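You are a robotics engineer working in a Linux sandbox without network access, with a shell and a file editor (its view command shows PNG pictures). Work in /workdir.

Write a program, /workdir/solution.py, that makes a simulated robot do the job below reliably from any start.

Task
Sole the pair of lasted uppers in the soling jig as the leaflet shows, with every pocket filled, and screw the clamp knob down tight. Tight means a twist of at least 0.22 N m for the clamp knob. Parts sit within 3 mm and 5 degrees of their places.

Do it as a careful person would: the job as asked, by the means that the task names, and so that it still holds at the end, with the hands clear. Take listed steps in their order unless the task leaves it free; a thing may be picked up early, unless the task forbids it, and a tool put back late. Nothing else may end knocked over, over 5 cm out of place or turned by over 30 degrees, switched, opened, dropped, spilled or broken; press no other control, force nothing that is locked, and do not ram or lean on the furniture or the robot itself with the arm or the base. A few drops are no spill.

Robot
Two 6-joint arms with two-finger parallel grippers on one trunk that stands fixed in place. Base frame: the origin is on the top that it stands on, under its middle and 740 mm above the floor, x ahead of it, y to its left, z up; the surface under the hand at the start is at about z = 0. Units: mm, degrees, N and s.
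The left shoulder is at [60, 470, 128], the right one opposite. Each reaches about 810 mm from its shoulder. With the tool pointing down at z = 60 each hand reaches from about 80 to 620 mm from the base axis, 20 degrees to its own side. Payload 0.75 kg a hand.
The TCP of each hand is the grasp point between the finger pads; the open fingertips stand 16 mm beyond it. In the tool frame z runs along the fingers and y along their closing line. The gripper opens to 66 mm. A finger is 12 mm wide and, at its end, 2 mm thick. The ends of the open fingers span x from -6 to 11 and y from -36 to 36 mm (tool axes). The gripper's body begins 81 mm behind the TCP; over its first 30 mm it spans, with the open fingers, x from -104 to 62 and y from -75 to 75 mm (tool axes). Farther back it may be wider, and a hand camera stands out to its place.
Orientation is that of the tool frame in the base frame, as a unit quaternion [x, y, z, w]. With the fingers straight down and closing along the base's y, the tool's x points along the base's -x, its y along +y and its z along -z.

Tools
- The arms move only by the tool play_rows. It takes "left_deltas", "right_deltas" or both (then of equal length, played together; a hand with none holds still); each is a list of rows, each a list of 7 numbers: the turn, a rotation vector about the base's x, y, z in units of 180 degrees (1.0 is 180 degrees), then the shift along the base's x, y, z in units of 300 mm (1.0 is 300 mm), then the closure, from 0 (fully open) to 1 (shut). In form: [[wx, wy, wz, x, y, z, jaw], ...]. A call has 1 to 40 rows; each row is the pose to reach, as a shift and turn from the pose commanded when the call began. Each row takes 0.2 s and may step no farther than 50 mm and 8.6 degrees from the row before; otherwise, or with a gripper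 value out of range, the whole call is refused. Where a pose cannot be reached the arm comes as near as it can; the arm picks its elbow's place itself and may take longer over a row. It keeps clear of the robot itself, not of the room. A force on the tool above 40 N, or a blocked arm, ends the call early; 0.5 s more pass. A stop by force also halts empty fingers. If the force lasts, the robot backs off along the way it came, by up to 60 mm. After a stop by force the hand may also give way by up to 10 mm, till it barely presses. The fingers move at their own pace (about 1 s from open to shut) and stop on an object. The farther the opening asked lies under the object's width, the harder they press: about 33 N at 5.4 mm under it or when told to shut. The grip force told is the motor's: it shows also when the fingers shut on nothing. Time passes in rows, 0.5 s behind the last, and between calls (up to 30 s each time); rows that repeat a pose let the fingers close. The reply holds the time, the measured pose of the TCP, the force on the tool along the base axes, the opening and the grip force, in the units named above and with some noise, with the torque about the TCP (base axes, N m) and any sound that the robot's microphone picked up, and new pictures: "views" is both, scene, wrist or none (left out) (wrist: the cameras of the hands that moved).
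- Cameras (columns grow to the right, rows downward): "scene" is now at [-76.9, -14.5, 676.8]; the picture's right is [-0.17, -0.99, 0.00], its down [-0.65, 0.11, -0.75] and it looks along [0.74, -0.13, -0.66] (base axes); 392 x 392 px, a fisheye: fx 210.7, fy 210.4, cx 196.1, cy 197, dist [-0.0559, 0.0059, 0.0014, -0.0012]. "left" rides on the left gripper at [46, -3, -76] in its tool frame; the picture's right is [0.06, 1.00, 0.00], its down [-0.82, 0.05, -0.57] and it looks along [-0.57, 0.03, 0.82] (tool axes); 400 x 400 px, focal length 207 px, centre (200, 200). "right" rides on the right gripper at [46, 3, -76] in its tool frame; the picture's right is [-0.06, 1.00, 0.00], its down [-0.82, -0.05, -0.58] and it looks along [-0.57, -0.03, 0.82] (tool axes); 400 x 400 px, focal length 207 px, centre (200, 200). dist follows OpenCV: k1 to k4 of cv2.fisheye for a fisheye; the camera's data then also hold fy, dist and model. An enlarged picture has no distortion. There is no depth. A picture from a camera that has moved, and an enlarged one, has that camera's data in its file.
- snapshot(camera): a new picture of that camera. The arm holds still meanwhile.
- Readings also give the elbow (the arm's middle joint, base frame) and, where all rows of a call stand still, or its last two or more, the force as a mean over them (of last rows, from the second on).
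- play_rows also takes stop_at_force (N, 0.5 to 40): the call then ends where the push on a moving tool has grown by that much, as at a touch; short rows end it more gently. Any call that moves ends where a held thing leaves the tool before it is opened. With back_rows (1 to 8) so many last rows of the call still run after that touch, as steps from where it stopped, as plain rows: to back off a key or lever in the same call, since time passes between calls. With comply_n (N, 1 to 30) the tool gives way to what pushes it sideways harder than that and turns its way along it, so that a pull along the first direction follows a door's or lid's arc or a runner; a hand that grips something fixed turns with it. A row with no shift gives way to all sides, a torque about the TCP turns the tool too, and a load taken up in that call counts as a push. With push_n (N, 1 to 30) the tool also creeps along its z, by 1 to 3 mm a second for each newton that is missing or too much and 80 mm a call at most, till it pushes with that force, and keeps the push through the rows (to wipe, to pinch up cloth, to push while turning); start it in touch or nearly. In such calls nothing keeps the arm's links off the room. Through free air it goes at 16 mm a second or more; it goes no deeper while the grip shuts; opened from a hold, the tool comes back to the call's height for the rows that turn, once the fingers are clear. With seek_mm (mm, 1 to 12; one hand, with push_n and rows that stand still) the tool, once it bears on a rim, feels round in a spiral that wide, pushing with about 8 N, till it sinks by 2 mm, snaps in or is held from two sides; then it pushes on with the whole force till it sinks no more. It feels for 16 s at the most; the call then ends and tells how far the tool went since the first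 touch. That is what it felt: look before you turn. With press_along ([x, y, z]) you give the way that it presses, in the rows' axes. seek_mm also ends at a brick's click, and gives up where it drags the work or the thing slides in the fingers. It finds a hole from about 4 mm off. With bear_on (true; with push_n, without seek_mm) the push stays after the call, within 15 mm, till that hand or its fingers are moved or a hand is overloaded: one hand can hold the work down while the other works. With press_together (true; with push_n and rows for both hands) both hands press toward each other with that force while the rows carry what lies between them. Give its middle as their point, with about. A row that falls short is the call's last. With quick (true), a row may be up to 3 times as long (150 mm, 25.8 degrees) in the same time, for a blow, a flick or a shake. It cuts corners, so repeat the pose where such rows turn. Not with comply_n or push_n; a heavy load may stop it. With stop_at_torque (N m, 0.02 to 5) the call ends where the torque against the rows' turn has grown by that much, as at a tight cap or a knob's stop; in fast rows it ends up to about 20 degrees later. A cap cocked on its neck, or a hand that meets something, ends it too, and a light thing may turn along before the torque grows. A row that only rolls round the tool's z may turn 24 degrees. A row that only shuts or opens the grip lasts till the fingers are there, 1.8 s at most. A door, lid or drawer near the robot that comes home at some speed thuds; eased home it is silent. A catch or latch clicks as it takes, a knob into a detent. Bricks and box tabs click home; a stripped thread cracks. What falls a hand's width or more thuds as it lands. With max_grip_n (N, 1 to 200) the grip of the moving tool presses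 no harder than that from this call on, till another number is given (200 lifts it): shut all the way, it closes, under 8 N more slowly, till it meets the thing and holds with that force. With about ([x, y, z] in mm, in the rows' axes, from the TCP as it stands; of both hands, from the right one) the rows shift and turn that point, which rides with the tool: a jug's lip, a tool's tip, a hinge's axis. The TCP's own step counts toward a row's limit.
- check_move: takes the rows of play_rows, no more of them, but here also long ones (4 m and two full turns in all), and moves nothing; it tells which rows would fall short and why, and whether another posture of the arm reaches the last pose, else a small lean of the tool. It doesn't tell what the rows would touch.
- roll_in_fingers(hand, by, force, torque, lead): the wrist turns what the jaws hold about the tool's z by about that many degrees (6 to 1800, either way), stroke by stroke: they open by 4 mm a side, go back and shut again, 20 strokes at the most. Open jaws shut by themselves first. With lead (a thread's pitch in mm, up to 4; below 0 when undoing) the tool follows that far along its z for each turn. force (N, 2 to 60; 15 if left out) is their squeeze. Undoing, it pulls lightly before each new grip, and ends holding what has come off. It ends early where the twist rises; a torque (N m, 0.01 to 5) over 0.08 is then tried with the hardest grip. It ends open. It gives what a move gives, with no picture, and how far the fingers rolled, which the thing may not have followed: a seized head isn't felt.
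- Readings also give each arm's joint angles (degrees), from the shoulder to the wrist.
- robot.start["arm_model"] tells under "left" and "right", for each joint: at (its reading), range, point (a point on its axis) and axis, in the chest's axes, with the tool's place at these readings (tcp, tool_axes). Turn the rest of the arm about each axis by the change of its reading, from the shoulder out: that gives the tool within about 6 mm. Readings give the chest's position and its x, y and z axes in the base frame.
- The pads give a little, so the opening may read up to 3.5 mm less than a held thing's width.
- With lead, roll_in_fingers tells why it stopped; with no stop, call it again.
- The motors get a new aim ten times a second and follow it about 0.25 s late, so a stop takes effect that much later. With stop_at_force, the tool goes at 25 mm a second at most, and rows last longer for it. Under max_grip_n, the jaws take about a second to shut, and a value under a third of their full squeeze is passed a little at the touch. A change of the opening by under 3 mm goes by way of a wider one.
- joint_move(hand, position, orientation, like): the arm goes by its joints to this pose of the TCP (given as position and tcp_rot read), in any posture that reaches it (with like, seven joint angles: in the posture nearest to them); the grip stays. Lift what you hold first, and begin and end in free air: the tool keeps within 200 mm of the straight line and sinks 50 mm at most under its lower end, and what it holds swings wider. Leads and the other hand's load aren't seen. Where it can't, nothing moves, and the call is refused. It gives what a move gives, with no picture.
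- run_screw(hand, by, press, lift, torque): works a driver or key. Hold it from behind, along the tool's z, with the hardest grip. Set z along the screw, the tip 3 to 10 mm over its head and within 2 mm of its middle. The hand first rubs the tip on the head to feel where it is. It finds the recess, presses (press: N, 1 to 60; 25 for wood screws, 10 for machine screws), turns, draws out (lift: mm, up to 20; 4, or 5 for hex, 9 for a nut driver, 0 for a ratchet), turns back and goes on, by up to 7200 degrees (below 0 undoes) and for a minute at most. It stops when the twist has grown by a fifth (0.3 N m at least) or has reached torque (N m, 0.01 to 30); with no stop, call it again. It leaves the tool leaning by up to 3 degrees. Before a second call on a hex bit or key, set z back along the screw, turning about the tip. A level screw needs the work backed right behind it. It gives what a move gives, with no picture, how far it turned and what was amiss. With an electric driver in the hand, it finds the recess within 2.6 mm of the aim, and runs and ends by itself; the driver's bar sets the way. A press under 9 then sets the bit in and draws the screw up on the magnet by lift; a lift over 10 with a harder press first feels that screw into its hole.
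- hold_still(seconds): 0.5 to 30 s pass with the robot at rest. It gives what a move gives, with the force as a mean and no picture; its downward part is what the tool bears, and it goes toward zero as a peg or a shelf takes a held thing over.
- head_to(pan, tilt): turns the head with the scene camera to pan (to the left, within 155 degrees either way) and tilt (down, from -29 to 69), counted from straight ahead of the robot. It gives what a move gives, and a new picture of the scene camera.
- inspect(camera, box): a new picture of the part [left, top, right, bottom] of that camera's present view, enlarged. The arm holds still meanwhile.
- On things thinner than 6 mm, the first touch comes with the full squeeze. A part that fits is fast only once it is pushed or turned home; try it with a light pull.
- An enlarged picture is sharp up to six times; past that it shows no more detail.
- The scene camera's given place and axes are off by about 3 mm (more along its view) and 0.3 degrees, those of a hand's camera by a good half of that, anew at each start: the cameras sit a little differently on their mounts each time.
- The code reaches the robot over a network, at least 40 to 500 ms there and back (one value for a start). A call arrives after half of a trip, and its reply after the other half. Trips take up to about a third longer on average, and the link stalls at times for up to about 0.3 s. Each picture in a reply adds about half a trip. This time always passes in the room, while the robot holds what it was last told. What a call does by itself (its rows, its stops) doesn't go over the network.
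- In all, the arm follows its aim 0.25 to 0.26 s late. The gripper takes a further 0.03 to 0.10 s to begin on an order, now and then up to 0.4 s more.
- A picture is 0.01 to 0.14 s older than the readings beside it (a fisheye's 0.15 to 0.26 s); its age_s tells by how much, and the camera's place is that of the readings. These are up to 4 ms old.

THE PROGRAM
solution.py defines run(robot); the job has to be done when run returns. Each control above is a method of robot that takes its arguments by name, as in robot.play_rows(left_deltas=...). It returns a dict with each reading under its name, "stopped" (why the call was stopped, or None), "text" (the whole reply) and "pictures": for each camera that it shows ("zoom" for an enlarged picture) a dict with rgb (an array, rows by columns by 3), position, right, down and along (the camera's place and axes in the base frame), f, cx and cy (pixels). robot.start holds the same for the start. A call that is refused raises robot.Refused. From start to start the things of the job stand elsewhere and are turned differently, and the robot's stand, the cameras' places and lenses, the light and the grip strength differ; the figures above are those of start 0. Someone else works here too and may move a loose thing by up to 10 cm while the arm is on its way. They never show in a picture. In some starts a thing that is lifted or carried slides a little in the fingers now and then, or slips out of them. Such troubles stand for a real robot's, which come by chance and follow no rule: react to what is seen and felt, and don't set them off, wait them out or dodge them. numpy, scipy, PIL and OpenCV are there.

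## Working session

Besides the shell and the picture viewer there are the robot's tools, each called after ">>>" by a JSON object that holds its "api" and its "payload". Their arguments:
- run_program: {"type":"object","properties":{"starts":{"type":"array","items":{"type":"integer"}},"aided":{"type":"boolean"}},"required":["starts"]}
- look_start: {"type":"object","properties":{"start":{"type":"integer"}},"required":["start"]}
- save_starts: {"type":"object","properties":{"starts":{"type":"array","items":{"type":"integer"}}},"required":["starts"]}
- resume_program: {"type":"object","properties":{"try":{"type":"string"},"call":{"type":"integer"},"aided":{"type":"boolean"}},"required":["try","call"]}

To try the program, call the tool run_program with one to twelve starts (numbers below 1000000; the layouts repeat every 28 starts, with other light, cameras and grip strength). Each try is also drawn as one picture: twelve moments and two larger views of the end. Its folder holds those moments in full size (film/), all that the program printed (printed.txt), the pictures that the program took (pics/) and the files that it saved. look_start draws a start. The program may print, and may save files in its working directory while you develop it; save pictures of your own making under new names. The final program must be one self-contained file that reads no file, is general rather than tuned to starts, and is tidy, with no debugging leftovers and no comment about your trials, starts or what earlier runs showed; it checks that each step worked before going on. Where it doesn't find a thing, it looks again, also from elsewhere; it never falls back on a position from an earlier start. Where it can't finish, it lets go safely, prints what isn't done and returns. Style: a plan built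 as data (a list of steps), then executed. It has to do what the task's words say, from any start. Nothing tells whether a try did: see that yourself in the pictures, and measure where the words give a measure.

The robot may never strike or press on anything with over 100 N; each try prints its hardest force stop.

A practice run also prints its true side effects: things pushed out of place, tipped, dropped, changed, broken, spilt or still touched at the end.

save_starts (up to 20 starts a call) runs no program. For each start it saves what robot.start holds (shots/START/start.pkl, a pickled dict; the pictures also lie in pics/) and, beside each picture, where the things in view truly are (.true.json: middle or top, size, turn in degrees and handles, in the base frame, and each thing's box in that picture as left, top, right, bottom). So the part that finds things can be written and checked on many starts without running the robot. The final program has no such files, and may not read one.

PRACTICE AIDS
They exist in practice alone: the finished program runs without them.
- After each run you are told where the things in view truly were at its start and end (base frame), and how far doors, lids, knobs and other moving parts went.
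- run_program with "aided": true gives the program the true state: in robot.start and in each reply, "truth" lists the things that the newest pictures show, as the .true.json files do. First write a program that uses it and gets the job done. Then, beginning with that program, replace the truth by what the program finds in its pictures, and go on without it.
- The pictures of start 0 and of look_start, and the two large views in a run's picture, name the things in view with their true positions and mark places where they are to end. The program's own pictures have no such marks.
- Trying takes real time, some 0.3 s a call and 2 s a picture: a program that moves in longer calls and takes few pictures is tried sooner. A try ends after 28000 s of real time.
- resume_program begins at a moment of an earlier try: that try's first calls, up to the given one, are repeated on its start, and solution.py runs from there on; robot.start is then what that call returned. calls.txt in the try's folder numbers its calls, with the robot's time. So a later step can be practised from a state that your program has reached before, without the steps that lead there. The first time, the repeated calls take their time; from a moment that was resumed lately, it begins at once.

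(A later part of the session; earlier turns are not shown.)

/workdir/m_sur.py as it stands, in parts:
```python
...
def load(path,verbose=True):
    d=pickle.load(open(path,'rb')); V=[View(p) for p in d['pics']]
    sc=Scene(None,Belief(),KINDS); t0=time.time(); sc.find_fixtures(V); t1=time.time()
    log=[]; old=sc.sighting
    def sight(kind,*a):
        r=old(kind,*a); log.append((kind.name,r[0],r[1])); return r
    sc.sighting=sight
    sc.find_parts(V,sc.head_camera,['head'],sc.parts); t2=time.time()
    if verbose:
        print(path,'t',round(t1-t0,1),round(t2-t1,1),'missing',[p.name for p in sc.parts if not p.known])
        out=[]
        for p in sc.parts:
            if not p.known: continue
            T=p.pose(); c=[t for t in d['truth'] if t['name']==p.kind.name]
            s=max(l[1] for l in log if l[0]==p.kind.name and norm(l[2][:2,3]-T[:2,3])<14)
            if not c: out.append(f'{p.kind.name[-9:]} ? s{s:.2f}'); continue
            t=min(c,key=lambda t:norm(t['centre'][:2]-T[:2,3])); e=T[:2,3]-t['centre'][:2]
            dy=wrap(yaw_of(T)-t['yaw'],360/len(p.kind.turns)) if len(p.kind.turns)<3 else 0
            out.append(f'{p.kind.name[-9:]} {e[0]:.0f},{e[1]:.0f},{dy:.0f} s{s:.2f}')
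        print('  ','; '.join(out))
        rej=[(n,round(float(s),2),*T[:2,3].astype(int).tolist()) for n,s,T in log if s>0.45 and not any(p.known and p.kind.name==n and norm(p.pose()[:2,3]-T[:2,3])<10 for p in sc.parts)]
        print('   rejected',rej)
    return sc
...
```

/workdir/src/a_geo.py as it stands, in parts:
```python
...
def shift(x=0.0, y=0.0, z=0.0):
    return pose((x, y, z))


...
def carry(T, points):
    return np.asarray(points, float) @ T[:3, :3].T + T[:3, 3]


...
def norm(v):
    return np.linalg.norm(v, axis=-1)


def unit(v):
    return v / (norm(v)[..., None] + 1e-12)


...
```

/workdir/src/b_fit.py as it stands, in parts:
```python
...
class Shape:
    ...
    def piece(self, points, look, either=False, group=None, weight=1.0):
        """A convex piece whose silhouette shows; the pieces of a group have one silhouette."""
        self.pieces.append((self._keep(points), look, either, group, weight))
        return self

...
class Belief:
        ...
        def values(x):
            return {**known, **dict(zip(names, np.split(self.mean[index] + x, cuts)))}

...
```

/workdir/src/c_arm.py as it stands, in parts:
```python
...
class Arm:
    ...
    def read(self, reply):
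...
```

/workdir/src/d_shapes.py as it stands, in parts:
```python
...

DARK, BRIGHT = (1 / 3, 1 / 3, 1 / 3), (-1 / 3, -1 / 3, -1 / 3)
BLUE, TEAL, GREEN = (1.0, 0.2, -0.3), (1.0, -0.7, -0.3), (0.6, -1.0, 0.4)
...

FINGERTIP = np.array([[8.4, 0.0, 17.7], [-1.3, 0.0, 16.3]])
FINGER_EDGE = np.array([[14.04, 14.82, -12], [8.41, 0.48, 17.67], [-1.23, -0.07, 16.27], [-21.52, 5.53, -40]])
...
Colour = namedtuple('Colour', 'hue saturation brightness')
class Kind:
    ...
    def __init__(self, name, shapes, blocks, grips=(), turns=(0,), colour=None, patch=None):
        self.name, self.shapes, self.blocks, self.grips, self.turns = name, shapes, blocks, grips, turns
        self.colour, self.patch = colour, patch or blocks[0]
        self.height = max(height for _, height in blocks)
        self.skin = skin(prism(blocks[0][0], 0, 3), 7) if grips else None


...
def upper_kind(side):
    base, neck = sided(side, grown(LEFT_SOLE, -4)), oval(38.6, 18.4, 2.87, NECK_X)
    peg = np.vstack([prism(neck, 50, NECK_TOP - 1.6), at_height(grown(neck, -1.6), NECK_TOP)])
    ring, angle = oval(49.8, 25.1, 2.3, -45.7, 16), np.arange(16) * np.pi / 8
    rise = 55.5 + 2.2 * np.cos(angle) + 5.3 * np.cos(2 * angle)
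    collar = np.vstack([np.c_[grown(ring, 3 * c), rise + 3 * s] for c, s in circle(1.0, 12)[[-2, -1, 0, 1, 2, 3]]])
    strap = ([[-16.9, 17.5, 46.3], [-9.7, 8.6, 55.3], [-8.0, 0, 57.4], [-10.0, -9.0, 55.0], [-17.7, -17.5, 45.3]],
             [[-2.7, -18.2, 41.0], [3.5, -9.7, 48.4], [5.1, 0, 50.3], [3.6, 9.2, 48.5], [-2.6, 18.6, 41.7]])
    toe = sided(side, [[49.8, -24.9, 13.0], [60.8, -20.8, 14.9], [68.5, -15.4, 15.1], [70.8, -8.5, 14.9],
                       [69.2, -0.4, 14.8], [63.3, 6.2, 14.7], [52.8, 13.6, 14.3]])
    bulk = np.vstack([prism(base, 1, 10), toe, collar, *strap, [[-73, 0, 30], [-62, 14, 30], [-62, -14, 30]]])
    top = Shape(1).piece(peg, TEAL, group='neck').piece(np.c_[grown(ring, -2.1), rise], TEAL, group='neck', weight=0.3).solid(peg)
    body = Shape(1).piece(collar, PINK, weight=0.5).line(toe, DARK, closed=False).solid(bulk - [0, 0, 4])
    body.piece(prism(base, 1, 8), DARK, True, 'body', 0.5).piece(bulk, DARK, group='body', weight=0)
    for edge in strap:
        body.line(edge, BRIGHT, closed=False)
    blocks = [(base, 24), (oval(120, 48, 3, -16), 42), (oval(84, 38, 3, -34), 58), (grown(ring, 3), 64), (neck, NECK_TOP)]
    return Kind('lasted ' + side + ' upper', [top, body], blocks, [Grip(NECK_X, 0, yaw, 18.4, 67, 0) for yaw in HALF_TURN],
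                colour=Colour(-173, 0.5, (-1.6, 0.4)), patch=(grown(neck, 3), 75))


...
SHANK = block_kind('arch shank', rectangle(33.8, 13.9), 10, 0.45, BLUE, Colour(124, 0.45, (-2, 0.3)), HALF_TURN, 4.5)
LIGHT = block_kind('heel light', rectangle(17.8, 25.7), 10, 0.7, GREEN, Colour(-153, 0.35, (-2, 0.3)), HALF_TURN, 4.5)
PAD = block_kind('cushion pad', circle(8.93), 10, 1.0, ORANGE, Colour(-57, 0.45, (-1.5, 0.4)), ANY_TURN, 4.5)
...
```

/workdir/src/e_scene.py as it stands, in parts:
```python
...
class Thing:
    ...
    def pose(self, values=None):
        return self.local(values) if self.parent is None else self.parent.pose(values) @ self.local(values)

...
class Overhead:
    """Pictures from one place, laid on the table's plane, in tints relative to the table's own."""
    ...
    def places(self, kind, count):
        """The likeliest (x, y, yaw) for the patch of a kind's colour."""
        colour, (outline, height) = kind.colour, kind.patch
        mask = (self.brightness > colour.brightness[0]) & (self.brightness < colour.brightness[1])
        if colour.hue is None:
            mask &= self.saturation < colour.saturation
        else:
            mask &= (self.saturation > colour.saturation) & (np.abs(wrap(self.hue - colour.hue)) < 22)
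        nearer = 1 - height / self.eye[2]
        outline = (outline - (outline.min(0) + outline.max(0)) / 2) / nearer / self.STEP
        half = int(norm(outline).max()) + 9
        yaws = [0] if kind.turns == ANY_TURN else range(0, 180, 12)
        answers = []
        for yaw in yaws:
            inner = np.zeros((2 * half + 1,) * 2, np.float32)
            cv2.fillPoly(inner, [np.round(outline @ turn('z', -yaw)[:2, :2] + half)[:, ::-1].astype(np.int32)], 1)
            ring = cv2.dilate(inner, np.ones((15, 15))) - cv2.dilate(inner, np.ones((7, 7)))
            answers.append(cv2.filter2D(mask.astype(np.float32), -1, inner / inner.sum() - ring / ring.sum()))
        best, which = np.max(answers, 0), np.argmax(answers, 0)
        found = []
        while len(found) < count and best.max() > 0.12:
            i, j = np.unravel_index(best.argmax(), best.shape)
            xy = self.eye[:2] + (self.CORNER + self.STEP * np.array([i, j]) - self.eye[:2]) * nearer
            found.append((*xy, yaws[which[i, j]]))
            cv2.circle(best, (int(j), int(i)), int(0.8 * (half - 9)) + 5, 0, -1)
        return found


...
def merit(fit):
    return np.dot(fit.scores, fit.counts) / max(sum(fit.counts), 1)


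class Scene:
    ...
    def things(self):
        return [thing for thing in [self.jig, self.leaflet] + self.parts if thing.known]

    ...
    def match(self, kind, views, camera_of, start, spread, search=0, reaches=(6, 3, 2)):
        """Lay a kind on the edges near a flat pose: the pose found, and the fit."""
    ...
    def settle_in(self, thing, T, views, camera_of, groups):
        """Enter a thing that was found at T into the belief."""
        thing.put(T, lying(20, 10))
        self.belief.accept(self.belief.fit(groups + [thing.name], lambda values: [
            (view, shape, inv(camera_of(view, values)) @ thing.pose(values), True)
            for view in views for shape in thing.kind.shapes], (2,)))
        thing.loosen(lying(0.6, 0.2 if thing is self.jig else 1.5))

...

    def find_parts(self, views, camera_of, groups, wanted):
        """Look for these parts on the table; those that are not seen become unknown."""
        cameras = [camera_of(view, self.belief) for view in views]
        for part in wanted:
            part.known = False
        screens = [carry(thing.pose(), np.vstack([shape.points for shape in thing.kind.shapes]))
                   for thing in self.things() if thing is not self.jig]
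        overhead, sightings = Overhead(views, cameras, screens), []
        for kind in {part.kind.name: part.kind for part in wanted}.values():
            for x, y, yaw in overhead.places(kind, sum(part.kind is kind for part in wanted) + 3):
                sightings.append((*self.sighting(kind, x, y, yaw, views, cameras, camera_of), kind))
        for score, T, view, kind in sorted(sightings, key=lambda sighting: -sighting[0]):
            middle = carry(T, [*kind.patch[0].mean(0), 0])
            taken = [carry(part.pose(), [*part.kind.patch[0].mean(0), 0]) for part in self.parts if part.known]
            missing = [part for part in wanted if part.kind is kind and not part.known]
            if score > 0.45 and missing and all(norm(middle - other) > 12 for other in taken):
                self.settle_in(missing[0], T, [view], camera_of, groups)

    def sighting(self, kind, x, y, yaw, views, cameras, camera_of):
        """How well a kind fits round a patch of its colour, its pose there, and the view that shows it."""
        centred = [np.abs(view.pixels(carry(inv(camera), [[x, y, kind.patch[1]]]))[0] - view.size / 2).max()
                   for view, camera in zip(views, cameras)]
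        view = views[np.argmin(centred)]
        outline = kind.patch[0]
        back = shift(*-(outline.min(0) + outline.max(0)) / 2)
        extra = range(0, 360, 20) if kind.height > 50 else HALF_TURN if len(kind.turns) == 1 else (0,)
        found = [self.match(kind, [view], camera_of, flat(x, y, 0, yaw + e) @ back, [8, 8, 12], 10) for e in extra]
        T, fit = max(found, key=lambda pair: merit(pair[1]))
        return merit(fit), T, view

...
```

View /tmp/m.png

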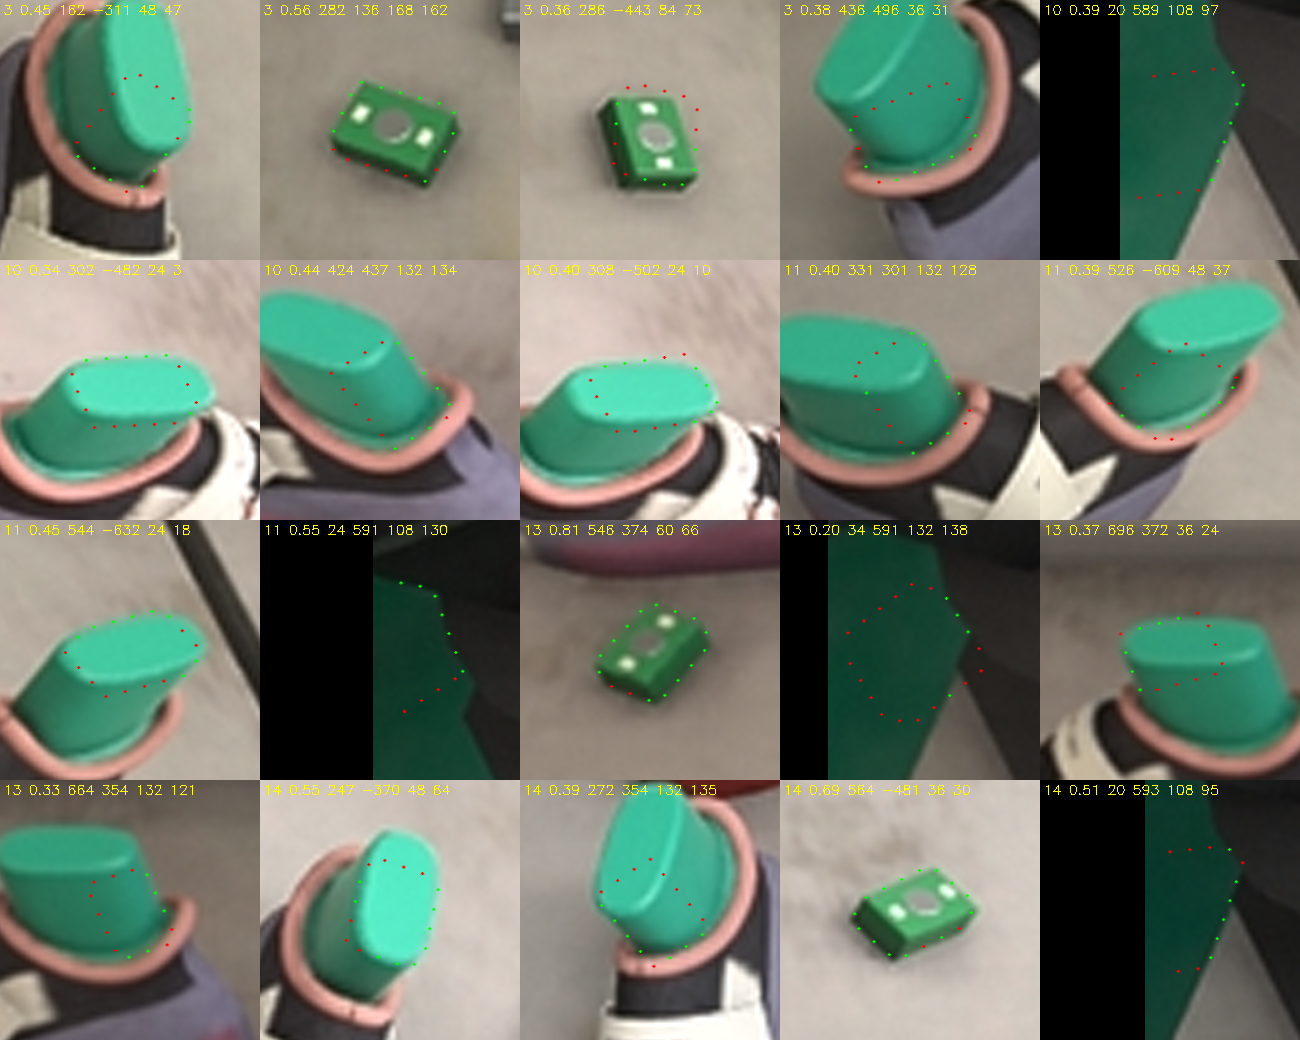

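```bash
cd /workdir && python - <<'E'
s=open('src/d_shapes.py').read()
a=s.index("DARK, BRIGHT ="); b=s.index("FINGERTIP =")
s=s[:a]+'''def look_of(*rgb):
    """The colour weighting that is blind to every shade of this colour, and rises toward grey."""
    colour = unit(np.array(rgb, float))
    look = 1 - colour.sum() * colour
    return tuple(look / np.abs(look).max())


DARK, BRIGHT = (1 / 3, 1 / 3, 1 / 3), (-1 / 3, -1 / 3, -1 / 3)
BLUE, TEAL, GREEN = look_of(50, 95, 190), look_of(50, 185, 145), look_of(50, 145, 70)
YELLOW, ORANGE, RED = look_of(215, 180, 45), look_of(230, 125, 40), look_of(185, 52, 42)
MAGENTA, PINK = look_of(165, 82, 115), (-1.0, 0.6, 0.4)

'''+s[b:]
s=s.replace("Colour(-153, 0.35","Colour(-143, 0.35")
s=s.replace("piece(peg, TEAL, group='neck')","piece(peg, TEAL, group='neck')")
open('src/d_shapes.py','w').write(s)
s=open('src/e_scene.py').read()
a=s.index("    def find_parts("); b=s.index("    def sighting(")
s=s[:a]+'''    def find_parts(self, views, camera_of, groups, wanted):
        """Look for these parts on the table, the tall ones first; those that are not seen become unknown."""
        cameras = [camera_of(view, self.belief) for view in views]
        for part in wanted:
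            part.known = False
        for batch in ([part for part in wanted if (part.kind.height > 50) == tall] for tall in (True, False)):
            screens = [carry(thing.pose(), np.vstack([shape.points for shape in thing.kind.shapes]))
                       for thing in self.things() if thing is not self.jig]
            overhead, sightings = Overhead(views, cameras, screens), []
            for kind in {part.kind.name: part.kind for part in batch}.values():
                for x, y, yaw in overhead.places(kind, sum(part.kind is kind for part in batch) + 2):
                    sightings.append((*self.sighting(kind, x, y, yaw, views, cameras, camera_of), kind))
            for score, T, view, kind in sorted(sightings, key=lambda sighting: -sighting[0]):
                taken = [carry(part.pose(), part.kind.middle) for part in self.parts if part.known]
                missing = [part for part in batch if part.kind is kind and not part.known]
                if score > 0.5 and missing and all(norm(carry(T, kind.middle) - other) > 12 for other in taken):
                    self.settle_in(missing[0], T, [view], camera_of, groups)

'''+s[b:]
s=s.replace('''        outline = kind.patch[0]
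        back = shift(*-(outline.min(0) + outline.max(0)) / 2)
''','''        back = shift(*-kind.middle)
''').replace("outline = (outline - (outline.min(0) + outline.max(0)) / 2) / nearer / self.STEP","outline = (outline - kind.middle[:2]) / nearer / self.STEP")
s=s.replace("colour.hue)) < 22","colour.hue)) < 20")
open('src/e_scene.py','w').write(s)
s=open('src/d_shapes.py').read()
s=s.replace("        self.height = max(","        self.middle = np.r_[(self.patch[0].min(0) + self.patch[0].max(0)) / 2, 0]\n        self.height = max(")
open('src/d_shapes.py','w').write(s)
E
python m_sur.py runs/012_start{0,3,5,10,11,13,14,17}/log.pkl
```

```text
runs/012_start0/log.pkl t 1.3 10.6 missing []
   t outsole -0,4,0 s0.76; t outsole -0,3,0 s0.80; t midsole -4,3,-1 s0.84; t midsole -3,3,1 s0.90; eft upper -2,4,-0 s0.89; ght upper -1,3,0 s0.90; rch shank -0,3,1 s1.00; rch shank -1,4,0 s0.99; eel light -2,4,-1 s1.00; eel light -0,4,-1 s0.99; shion pad -1,3,0 s1.00; shion pad -1,4,0 s1.00; shion pad -1,3,0 s1.00; shion pad -0,4,0 s1.00; shion pad -1,4,0 s0.98; shion pad -1,4,0 s0.96; press cap -1,4,-0 s0.99; press cap -1,3,0 s0.99; press bar -3,4,0 s0.97; lamp knob ? s0.81
   rejected [('lasted left upper', 0.68, 316, -394), ('lasted right upper', 0.66, 307, 299), ('left outsole', 0.54, 346, -150), ('left midsole', 0.49, 376, -254), ('right midsole', 0.55, 502, 467), ('press bar', 0.48, 626, -201), ('press bar', 0.48, 519, -241)]
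runs/012_start3/log.pkl t 1.3 11.3 missing []
   t outsole 4,1,-0 s0.77; t outsole 4,2,-0 s0.78; t midsole 1,-1,0 s0.80; t midsole 2,2,1 s0.90; eft upper 4,1,0 s0.83; ght upper 3,6,-1 s0.87; rch shank 3,3,0 s1.00; rch shank 4,3,-0 s1.00; eel light 4,3,-0 s0.99; eel light 3,3,0 s0.98; shion pad 4,1,0 s1.00; shion pad 4,2,0 s1.00; shion pad 4,4,0 s1.00; shion pad 3,3,0 s0.99; shion pad 3,3,0 s0.98; shion pad 4,2,0 s0.97; press cap 3,4,1 s1.00; press cap 3,2,1 s0.99; press bar 3,2,-0 s0.88; lamp knob 5,2,0 s0.82
   rejected [('lasted left upper', 0.83, 448, 452), ('lasted left upper', 0.68, 93, -280), ('lasted right upper', 0.68, 448, 452), ('left outsole', 0.53, 365, -232), ('right outsole', 0.49, 423, 163), ('left midsole', 0.63, 507, -369), ('right midsole', 0.51, 557, 299), ('press bar', 0.5, 667, -388), ('press bar', 0.45, 665, -260)]
runs/012_start5/log.pkl t 1.3 10.7 missing ['lasted right upper 5']
   t outsole 1,-0,-0 s0.85; t outsole -1,1,-1 s0.77; t midsole -1,-3,-1 s0.80; t midsole -4,0,0 s0.85; eft upper -2,-4,-1 s0.85; rch shank 81,-752,-69 s1.00; rch shank 1,-2,-0 s1.00; eel light -1,1,-1 s0.99; eel light 1,-0,0 s0.98; shion pad -1,1,0 s1.00; shion pad 0,-1,0 s1.00; shion pad 0,0,0 s0.99; shion pad 0,-1,0 s0.99; shion pad -1,1,0 s0.98; shion pad -2,1,0 s0.95; press cap 1,-2,-1 s1.00; press cap 0,1,-1 s1.00; press bar ? s0.78; lamp knob ? s0.79
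   rejected [('lasted right upper', 0.72, 500, 466), ('right outsole', 0.54, 430, 189), ('left midsole', 0.61, 568, -317)]
runs/012_start10/log.pkl t 1.3 10.3 missing []
   t outsole -3,2,1 s0.84; t outsole -1,3,0 s0.79; t midsole -5,-4,0 s0.88; t midsole -3,3,1 s0.85; eft upper -8,-1,0 s0.87; ght upper -1,2,1 s0.84; rch shank -4,-2,0 s1.00; rch shank 0,1,0 s0.86; eel light -2,2,-0 s0.97; eel light -3,1,3 s0.65; shion pad -5,-3,0 s1.00; shion pad -1,1,0 s0.97; shion pad -0,2,0 s0.96; shion pad -1,2,0 s0.93; shion pad -1,0,0 s0.91; shion pad -2,-0,0 s0.79; press cap 0,1,0 s1.00; press cap -3,-0,0 s0.97; press bar -1,3,0 s0.91; lamp knob -2,-0,0 s0.85
   rejected [('lasted left upper', 0.64, 271, -491), ('lasted right upper', 0.63, 402, 447), ('left outsole', 0.69, 290, -210), ('right outsole', 0.53, 339, 160), ('left midsole', 0.61, 551, -368), ('right midsole', 0.62, 260, 305), ('press bar', 0.48, 413, -492)]
runs/012_start11/log.pkl t 1.3 10.2 missing []
   t outsole -2,2,0 s0.64; t outsole 0,1,0 s0.73; t midsole -4,-0,0 s0.84; t midsole -1,2,1 s0.90; eft upper -1,-1,1 s0.63; ght upper 2,4,0 s0.90; rch shank -2,1,1 s1.00; rch shank 1,-0,0 s0.97; eel light 1,-0,1 s0.97; eel light -1,1,-0 s0.97; shion pad -4,0,0 s1.00; shion pad -5,1,0 s1.00; shion pad 1,2,0 s1.00; shion pad 0,1,0 s1.00; shion pad 1,1,0 s1.00; shion pad -2,1,0 s0.99; press cap 2,1,0 s1.00; press cap -2,1,-0 s0.91; press bar 0,2,0 s0.81; lamp knob ? s0.84
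   rejected [('lasted left upper', 0.64, 459, -518), ('lasted right upper', 0.63, 288, 230), ('left outsole', 0.5, 381, -241), ('right outsole', 0.48, 396, 89), ('left midsole', 0.64, 353, -341), ('right midsole', 0.63, 492, 205), ('heel light', 0.48, 292, 542)]
runs/012_start13/log.pkl t 1.3 10.0 missing []
   t outsole 0,-4,-0 s0.75; t outsole 1,-5,0 s0.74; t midsole 1,-7,-0 s0.86; t midsole -2,-4,-0 s0.89; eft upper -3,-7,-1 s0.82; ght upper -0,-5,1 s0.89; rch shank 0,-6,1 s1.00; rch shank 1,-3,-0 s1.00; eel light -1,-7,-0 s0.94; eel light 1,-3,1 s0.94; shion pad -1,-6,0 s1.00; shion pad 0,-4,0 s0.99; shion pad -0,-5,0 s0.98; shion pad 0,-3,0 s0.97; shion pad -1,-4,0 s0.97; shion pad -0,-4,0 s0.95; press cap -1,-3,-0 s1.00; press cap 0,-4,1 s1.00; press bar ? s0.92; lamp knob ? s0.81
   rejected [('lasted left upper', 0.66, 483, -458), ('lasted right upper', 0.67, 608, 375), ('left midsole', 0.64, 429, -289), ('right midsole', 0.62, 146, 328)]
runs/012_start14/log.pkl t 1.3 10.1 missing []
   t outsole -7,-4,0 s0.74; t outsole -6,-4,1 s0.74; t midsole -10,-3,-0 s0.80; t midsole -7,-3,1 s0.89; eft upper -9,-5,0 s0.83; ght upper -6,-1,0 s0.90; rch shank -6,-4,-0 s1.00; rch shank -8,-3,-1 s1.00; eel light -6,-3,1 s0.99; eel light -5,-3,0 s0.97; shion pad -8,-3,0 s1.00; shion pad -7,-2,0 s0.99; shion pad -8,-3,0 s0.99; shion pad -6,-3,0 s0.98; shion pad -5,-3,0 s0.97; shion pad -6,-2,0 s0.97; press cap -168,-577,58 s1.00; press cap -8,-3,-0 s0.86; press bar ? s0.85; lamp knob ? s0.85
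   rejected [('lasted left upper', 0.65, 176, -326), ('lasted right upper', 0.65, 196, 330), ('left outsole', 0.48, 336, -220), ('right outsole', 0.48, 255, 151), ('left midsole', 0.57, 409, -315), ('right midsole', 0.57, 461, 275)]
runs/012_start17/log.pkl t 1.3 10.7 missing ['lasted right upper 5']
   t outsole -1,2,0 s0.79; t outsole 5,2,1 s0.63; t midsole -4,-2,1 s0.87; t midsole 1,1,1 s0.91; eft upper -5,1,-0 s0.84; rch shank -3,0,-0 s1.00; rch shank 3,0,-0 s0.99; eel light 2,1,-0 s0.98; eel light -3,0,-0 s0.98; shion pad -4,-0,0 s1.00; shion pad 1,1,0 s1.00; shion pad -1,0,0 s0.99; shion pad 2,2,0 s0.99; shion pad 1,1,0 s0.96; shion pad 1,0,0 s0.95; press cap -1,-0,0 s1.00; press cap 2,1,0 s1.00; press bar 4,3,0 s0.95; lamp knob -0,1,0 s0.85
   rejected [('lasted right upper', 0.63, 574, 417), ('right outsole', 0.53, 385, 227), ('left midsole', 0.64, 335, -220), ('right midsole', 0.62, 318, 319), ('press bar', 0.48, 553, -392), ('press bar', 0.52, 491, -503)]
```

```bash
cd /workdir && python - <<'E'
s=open('src/e_scene.py').read()
s=s.replace("overhead.places(kind, sum(part.kind is kind for part in batch) + 2)","overhead.places(kind, sum(part.kind.colour == kind.colour for part in batch) + 2)")
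s=s.replace("""            found.append((*xy, yaws[which[i, j]]))
""","""            if xy[0] > 45 and abs(xy[1]) < (530 if xy[0] < 170 else 640):
                found.append((*xy, yaws[which[i, j]]))
""")
s=s.replace("""        T, fit = max(found, key=lambda pair: merit(pair[1]))
        return merit(fit), T, view""","""        T, _ = max(found, key=lambda pair: merit(pair[1]))
        found += [self.match(kind, [view], camera_of, T @ offset, [8, 8, 12])
                  for offset in (shift(), shift(x=-4), shift(x=4), shift(y=-3), shift(y=3))]
        T, fit = max(found, key=lambda pair: merit(pair[1]))
        return merit(fit), T, view""").replace("range(0, 360, 20)","range(0, 360, 24)")
open('src/e_scene.py','w').write(s)
s=open('m_sur.py').read()
s=s.replace("print('  ','; '.join(out))","print('  ','; '.join(out[:6]),min(float(o[-4:]) for o in out[6:]))").replace("s>0.45","s>0.6")
open('m_sur.py','w').write(s)
E
(python m_sur.py runs/012_start{0,3,5,10}/log.pkl > /tmp/a.txt &  python m_sur.py runs/012_start{11,13,14,17}/log.pkl > /tmp/b.txt; wait); cat /tmp/a.txt /tmp/b.txt
```

```text
runs/012_start0/log.pkl t 1.6 13.0 missing []
   t outsole -0,4,0 s0.76; t outsole -0,3,0 s0.80; t midsole -4,3,-1 s0.84; t midsole -3,3,1 s0.90; eft upper -2,4,-0 s0.87; ght upper -1,3,0 s0.90 0.83
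   rejected [('lasted right upper', 0.67, 307, 299), ('left midsole', 0.64, 377, -256)]
runs/012_start3/log.pkl t 1.5 12.5 missing []
   t outsole 4,1,-1 s0.77; t outsole 4,2,-0 s0.78; t midsole 1,-1,0 s0.80; t midsole 2,2,1 s0.90; eft upper 4,1,0 s0.84; ght upper 3,5,-1 s0.87 0.84
   rejected [('lasted left upper', 0.84, 448, 452), ('lasted left upper', 0.62, 93, -282), ('lasted right upper', 0.69, 448, 451), ('left midsole', 0.65, 507, -369)]
runs/012_start5/log.pkl t 1.4 12.7 missing []
   t outsole 1,-1,-0 s0.84; t outsole -1,0,-1 s0.76; t midsole -1,-3,-1 s0.81; t midsole -3,-1,0 s0.87; eft upper -2,-5,-1 s0.85; ght upper -2,-1,-0 s0.75 0.77
   rejected [('lasted right upper', 0.72, 500, 466), ('left midsole', 0.61, 570, -318)]
runs/012_start10/log.pkl t 1.5 12.8 missing []
   t outsole -3,2,1 s0.84; t outsole -1,3,0 s0.78; t midsole -5,-4,0 s0.88; t midsole -3,3,1 s0.85; eft upper -8,-1,0 s0.88; ght upper -1,2,1 s0.84 0.65
   rejected [('lasted left upper', 0.64, 271, -491), ('lasted right upper', 0.67, 400, 447), ('left outsole', 0.69, 290, -211), ('left midsole', 0.61, 552, -368), ('right midsole', 0.63, 260, 305)]
runs/012_start11/log.pkl t 1.6 12.2 missing ['heel light 9']
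   t outsole -2,1,0 s0.66; t outsole -0,1,0 s0.74; t midsole -5,-1,0 s0.86; t midsole -2,2,1 s0.90; eft upper -3,-1,0 s0.88; ght upper 2,3,0 s0.90 0.81
   rejected [('lasted left upper', 0.64, 459, -518), ('lasted right upper', 0.69, 285, 230), ('left midsole', 0.64, 352, -341), ('right midsole', 0.64, 491, 204)]
runs/012_start13/log.pkl t 1.3 12.7 missing []
   t outsole 0,-4,-0 s0.75; t outsole 1,-5,0 s0.75; t midsole 1,-7,-0 s0.86; t midsole -2,-4,-0 s0.89; eft upper -3,-7,-1 s0.82; ght upper -1,-5,1 s0.90 0.84
   rejected [('lasted left upper', 0.66, 483, -458), ('lasted right upper', 0.67, 615, 375), ('left midsole', 0.64, 429, -289), ('right midsole', 0.63, 146, 328)]
runs/012_start14/log.pkl t 1.3 12.3 missing []
   t outsole -7,-4,0 s0.74; t outsole -6,-4,1 s0.74; t midsole -10,-3,-0 s0.80; t midsole -7,-3,1 s0.89; eft upper -9,-4,0 s0.84; ght upper -6,-1,0 s0.90 0.85
   rejected [('lasted left upper', 0.65, 176, -326), ('lasted right upper', 0.65, 196, 330), ('left midsole', 0.62, 409, -315)]
runs/012_start17/log.pkl t 1.3 13.3 missing []
   t outsole -1,2,0 s0.78; t outsole 5,2,1 s0.64; t midsole -3,-2,1 s0.87; t midsole 1,1,1 s0.92; eft upper -4,1,-0 s0.83; ght upper 3,2,0 s0.78 0.85
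   rejected [('lasted right upper', 0.63, 574, 417), ('lasted right upper', 0.64, 574, 417), ('left midsole', 0.64, 336, -220), ('right midsole', 0.62, 319, 319)]
```

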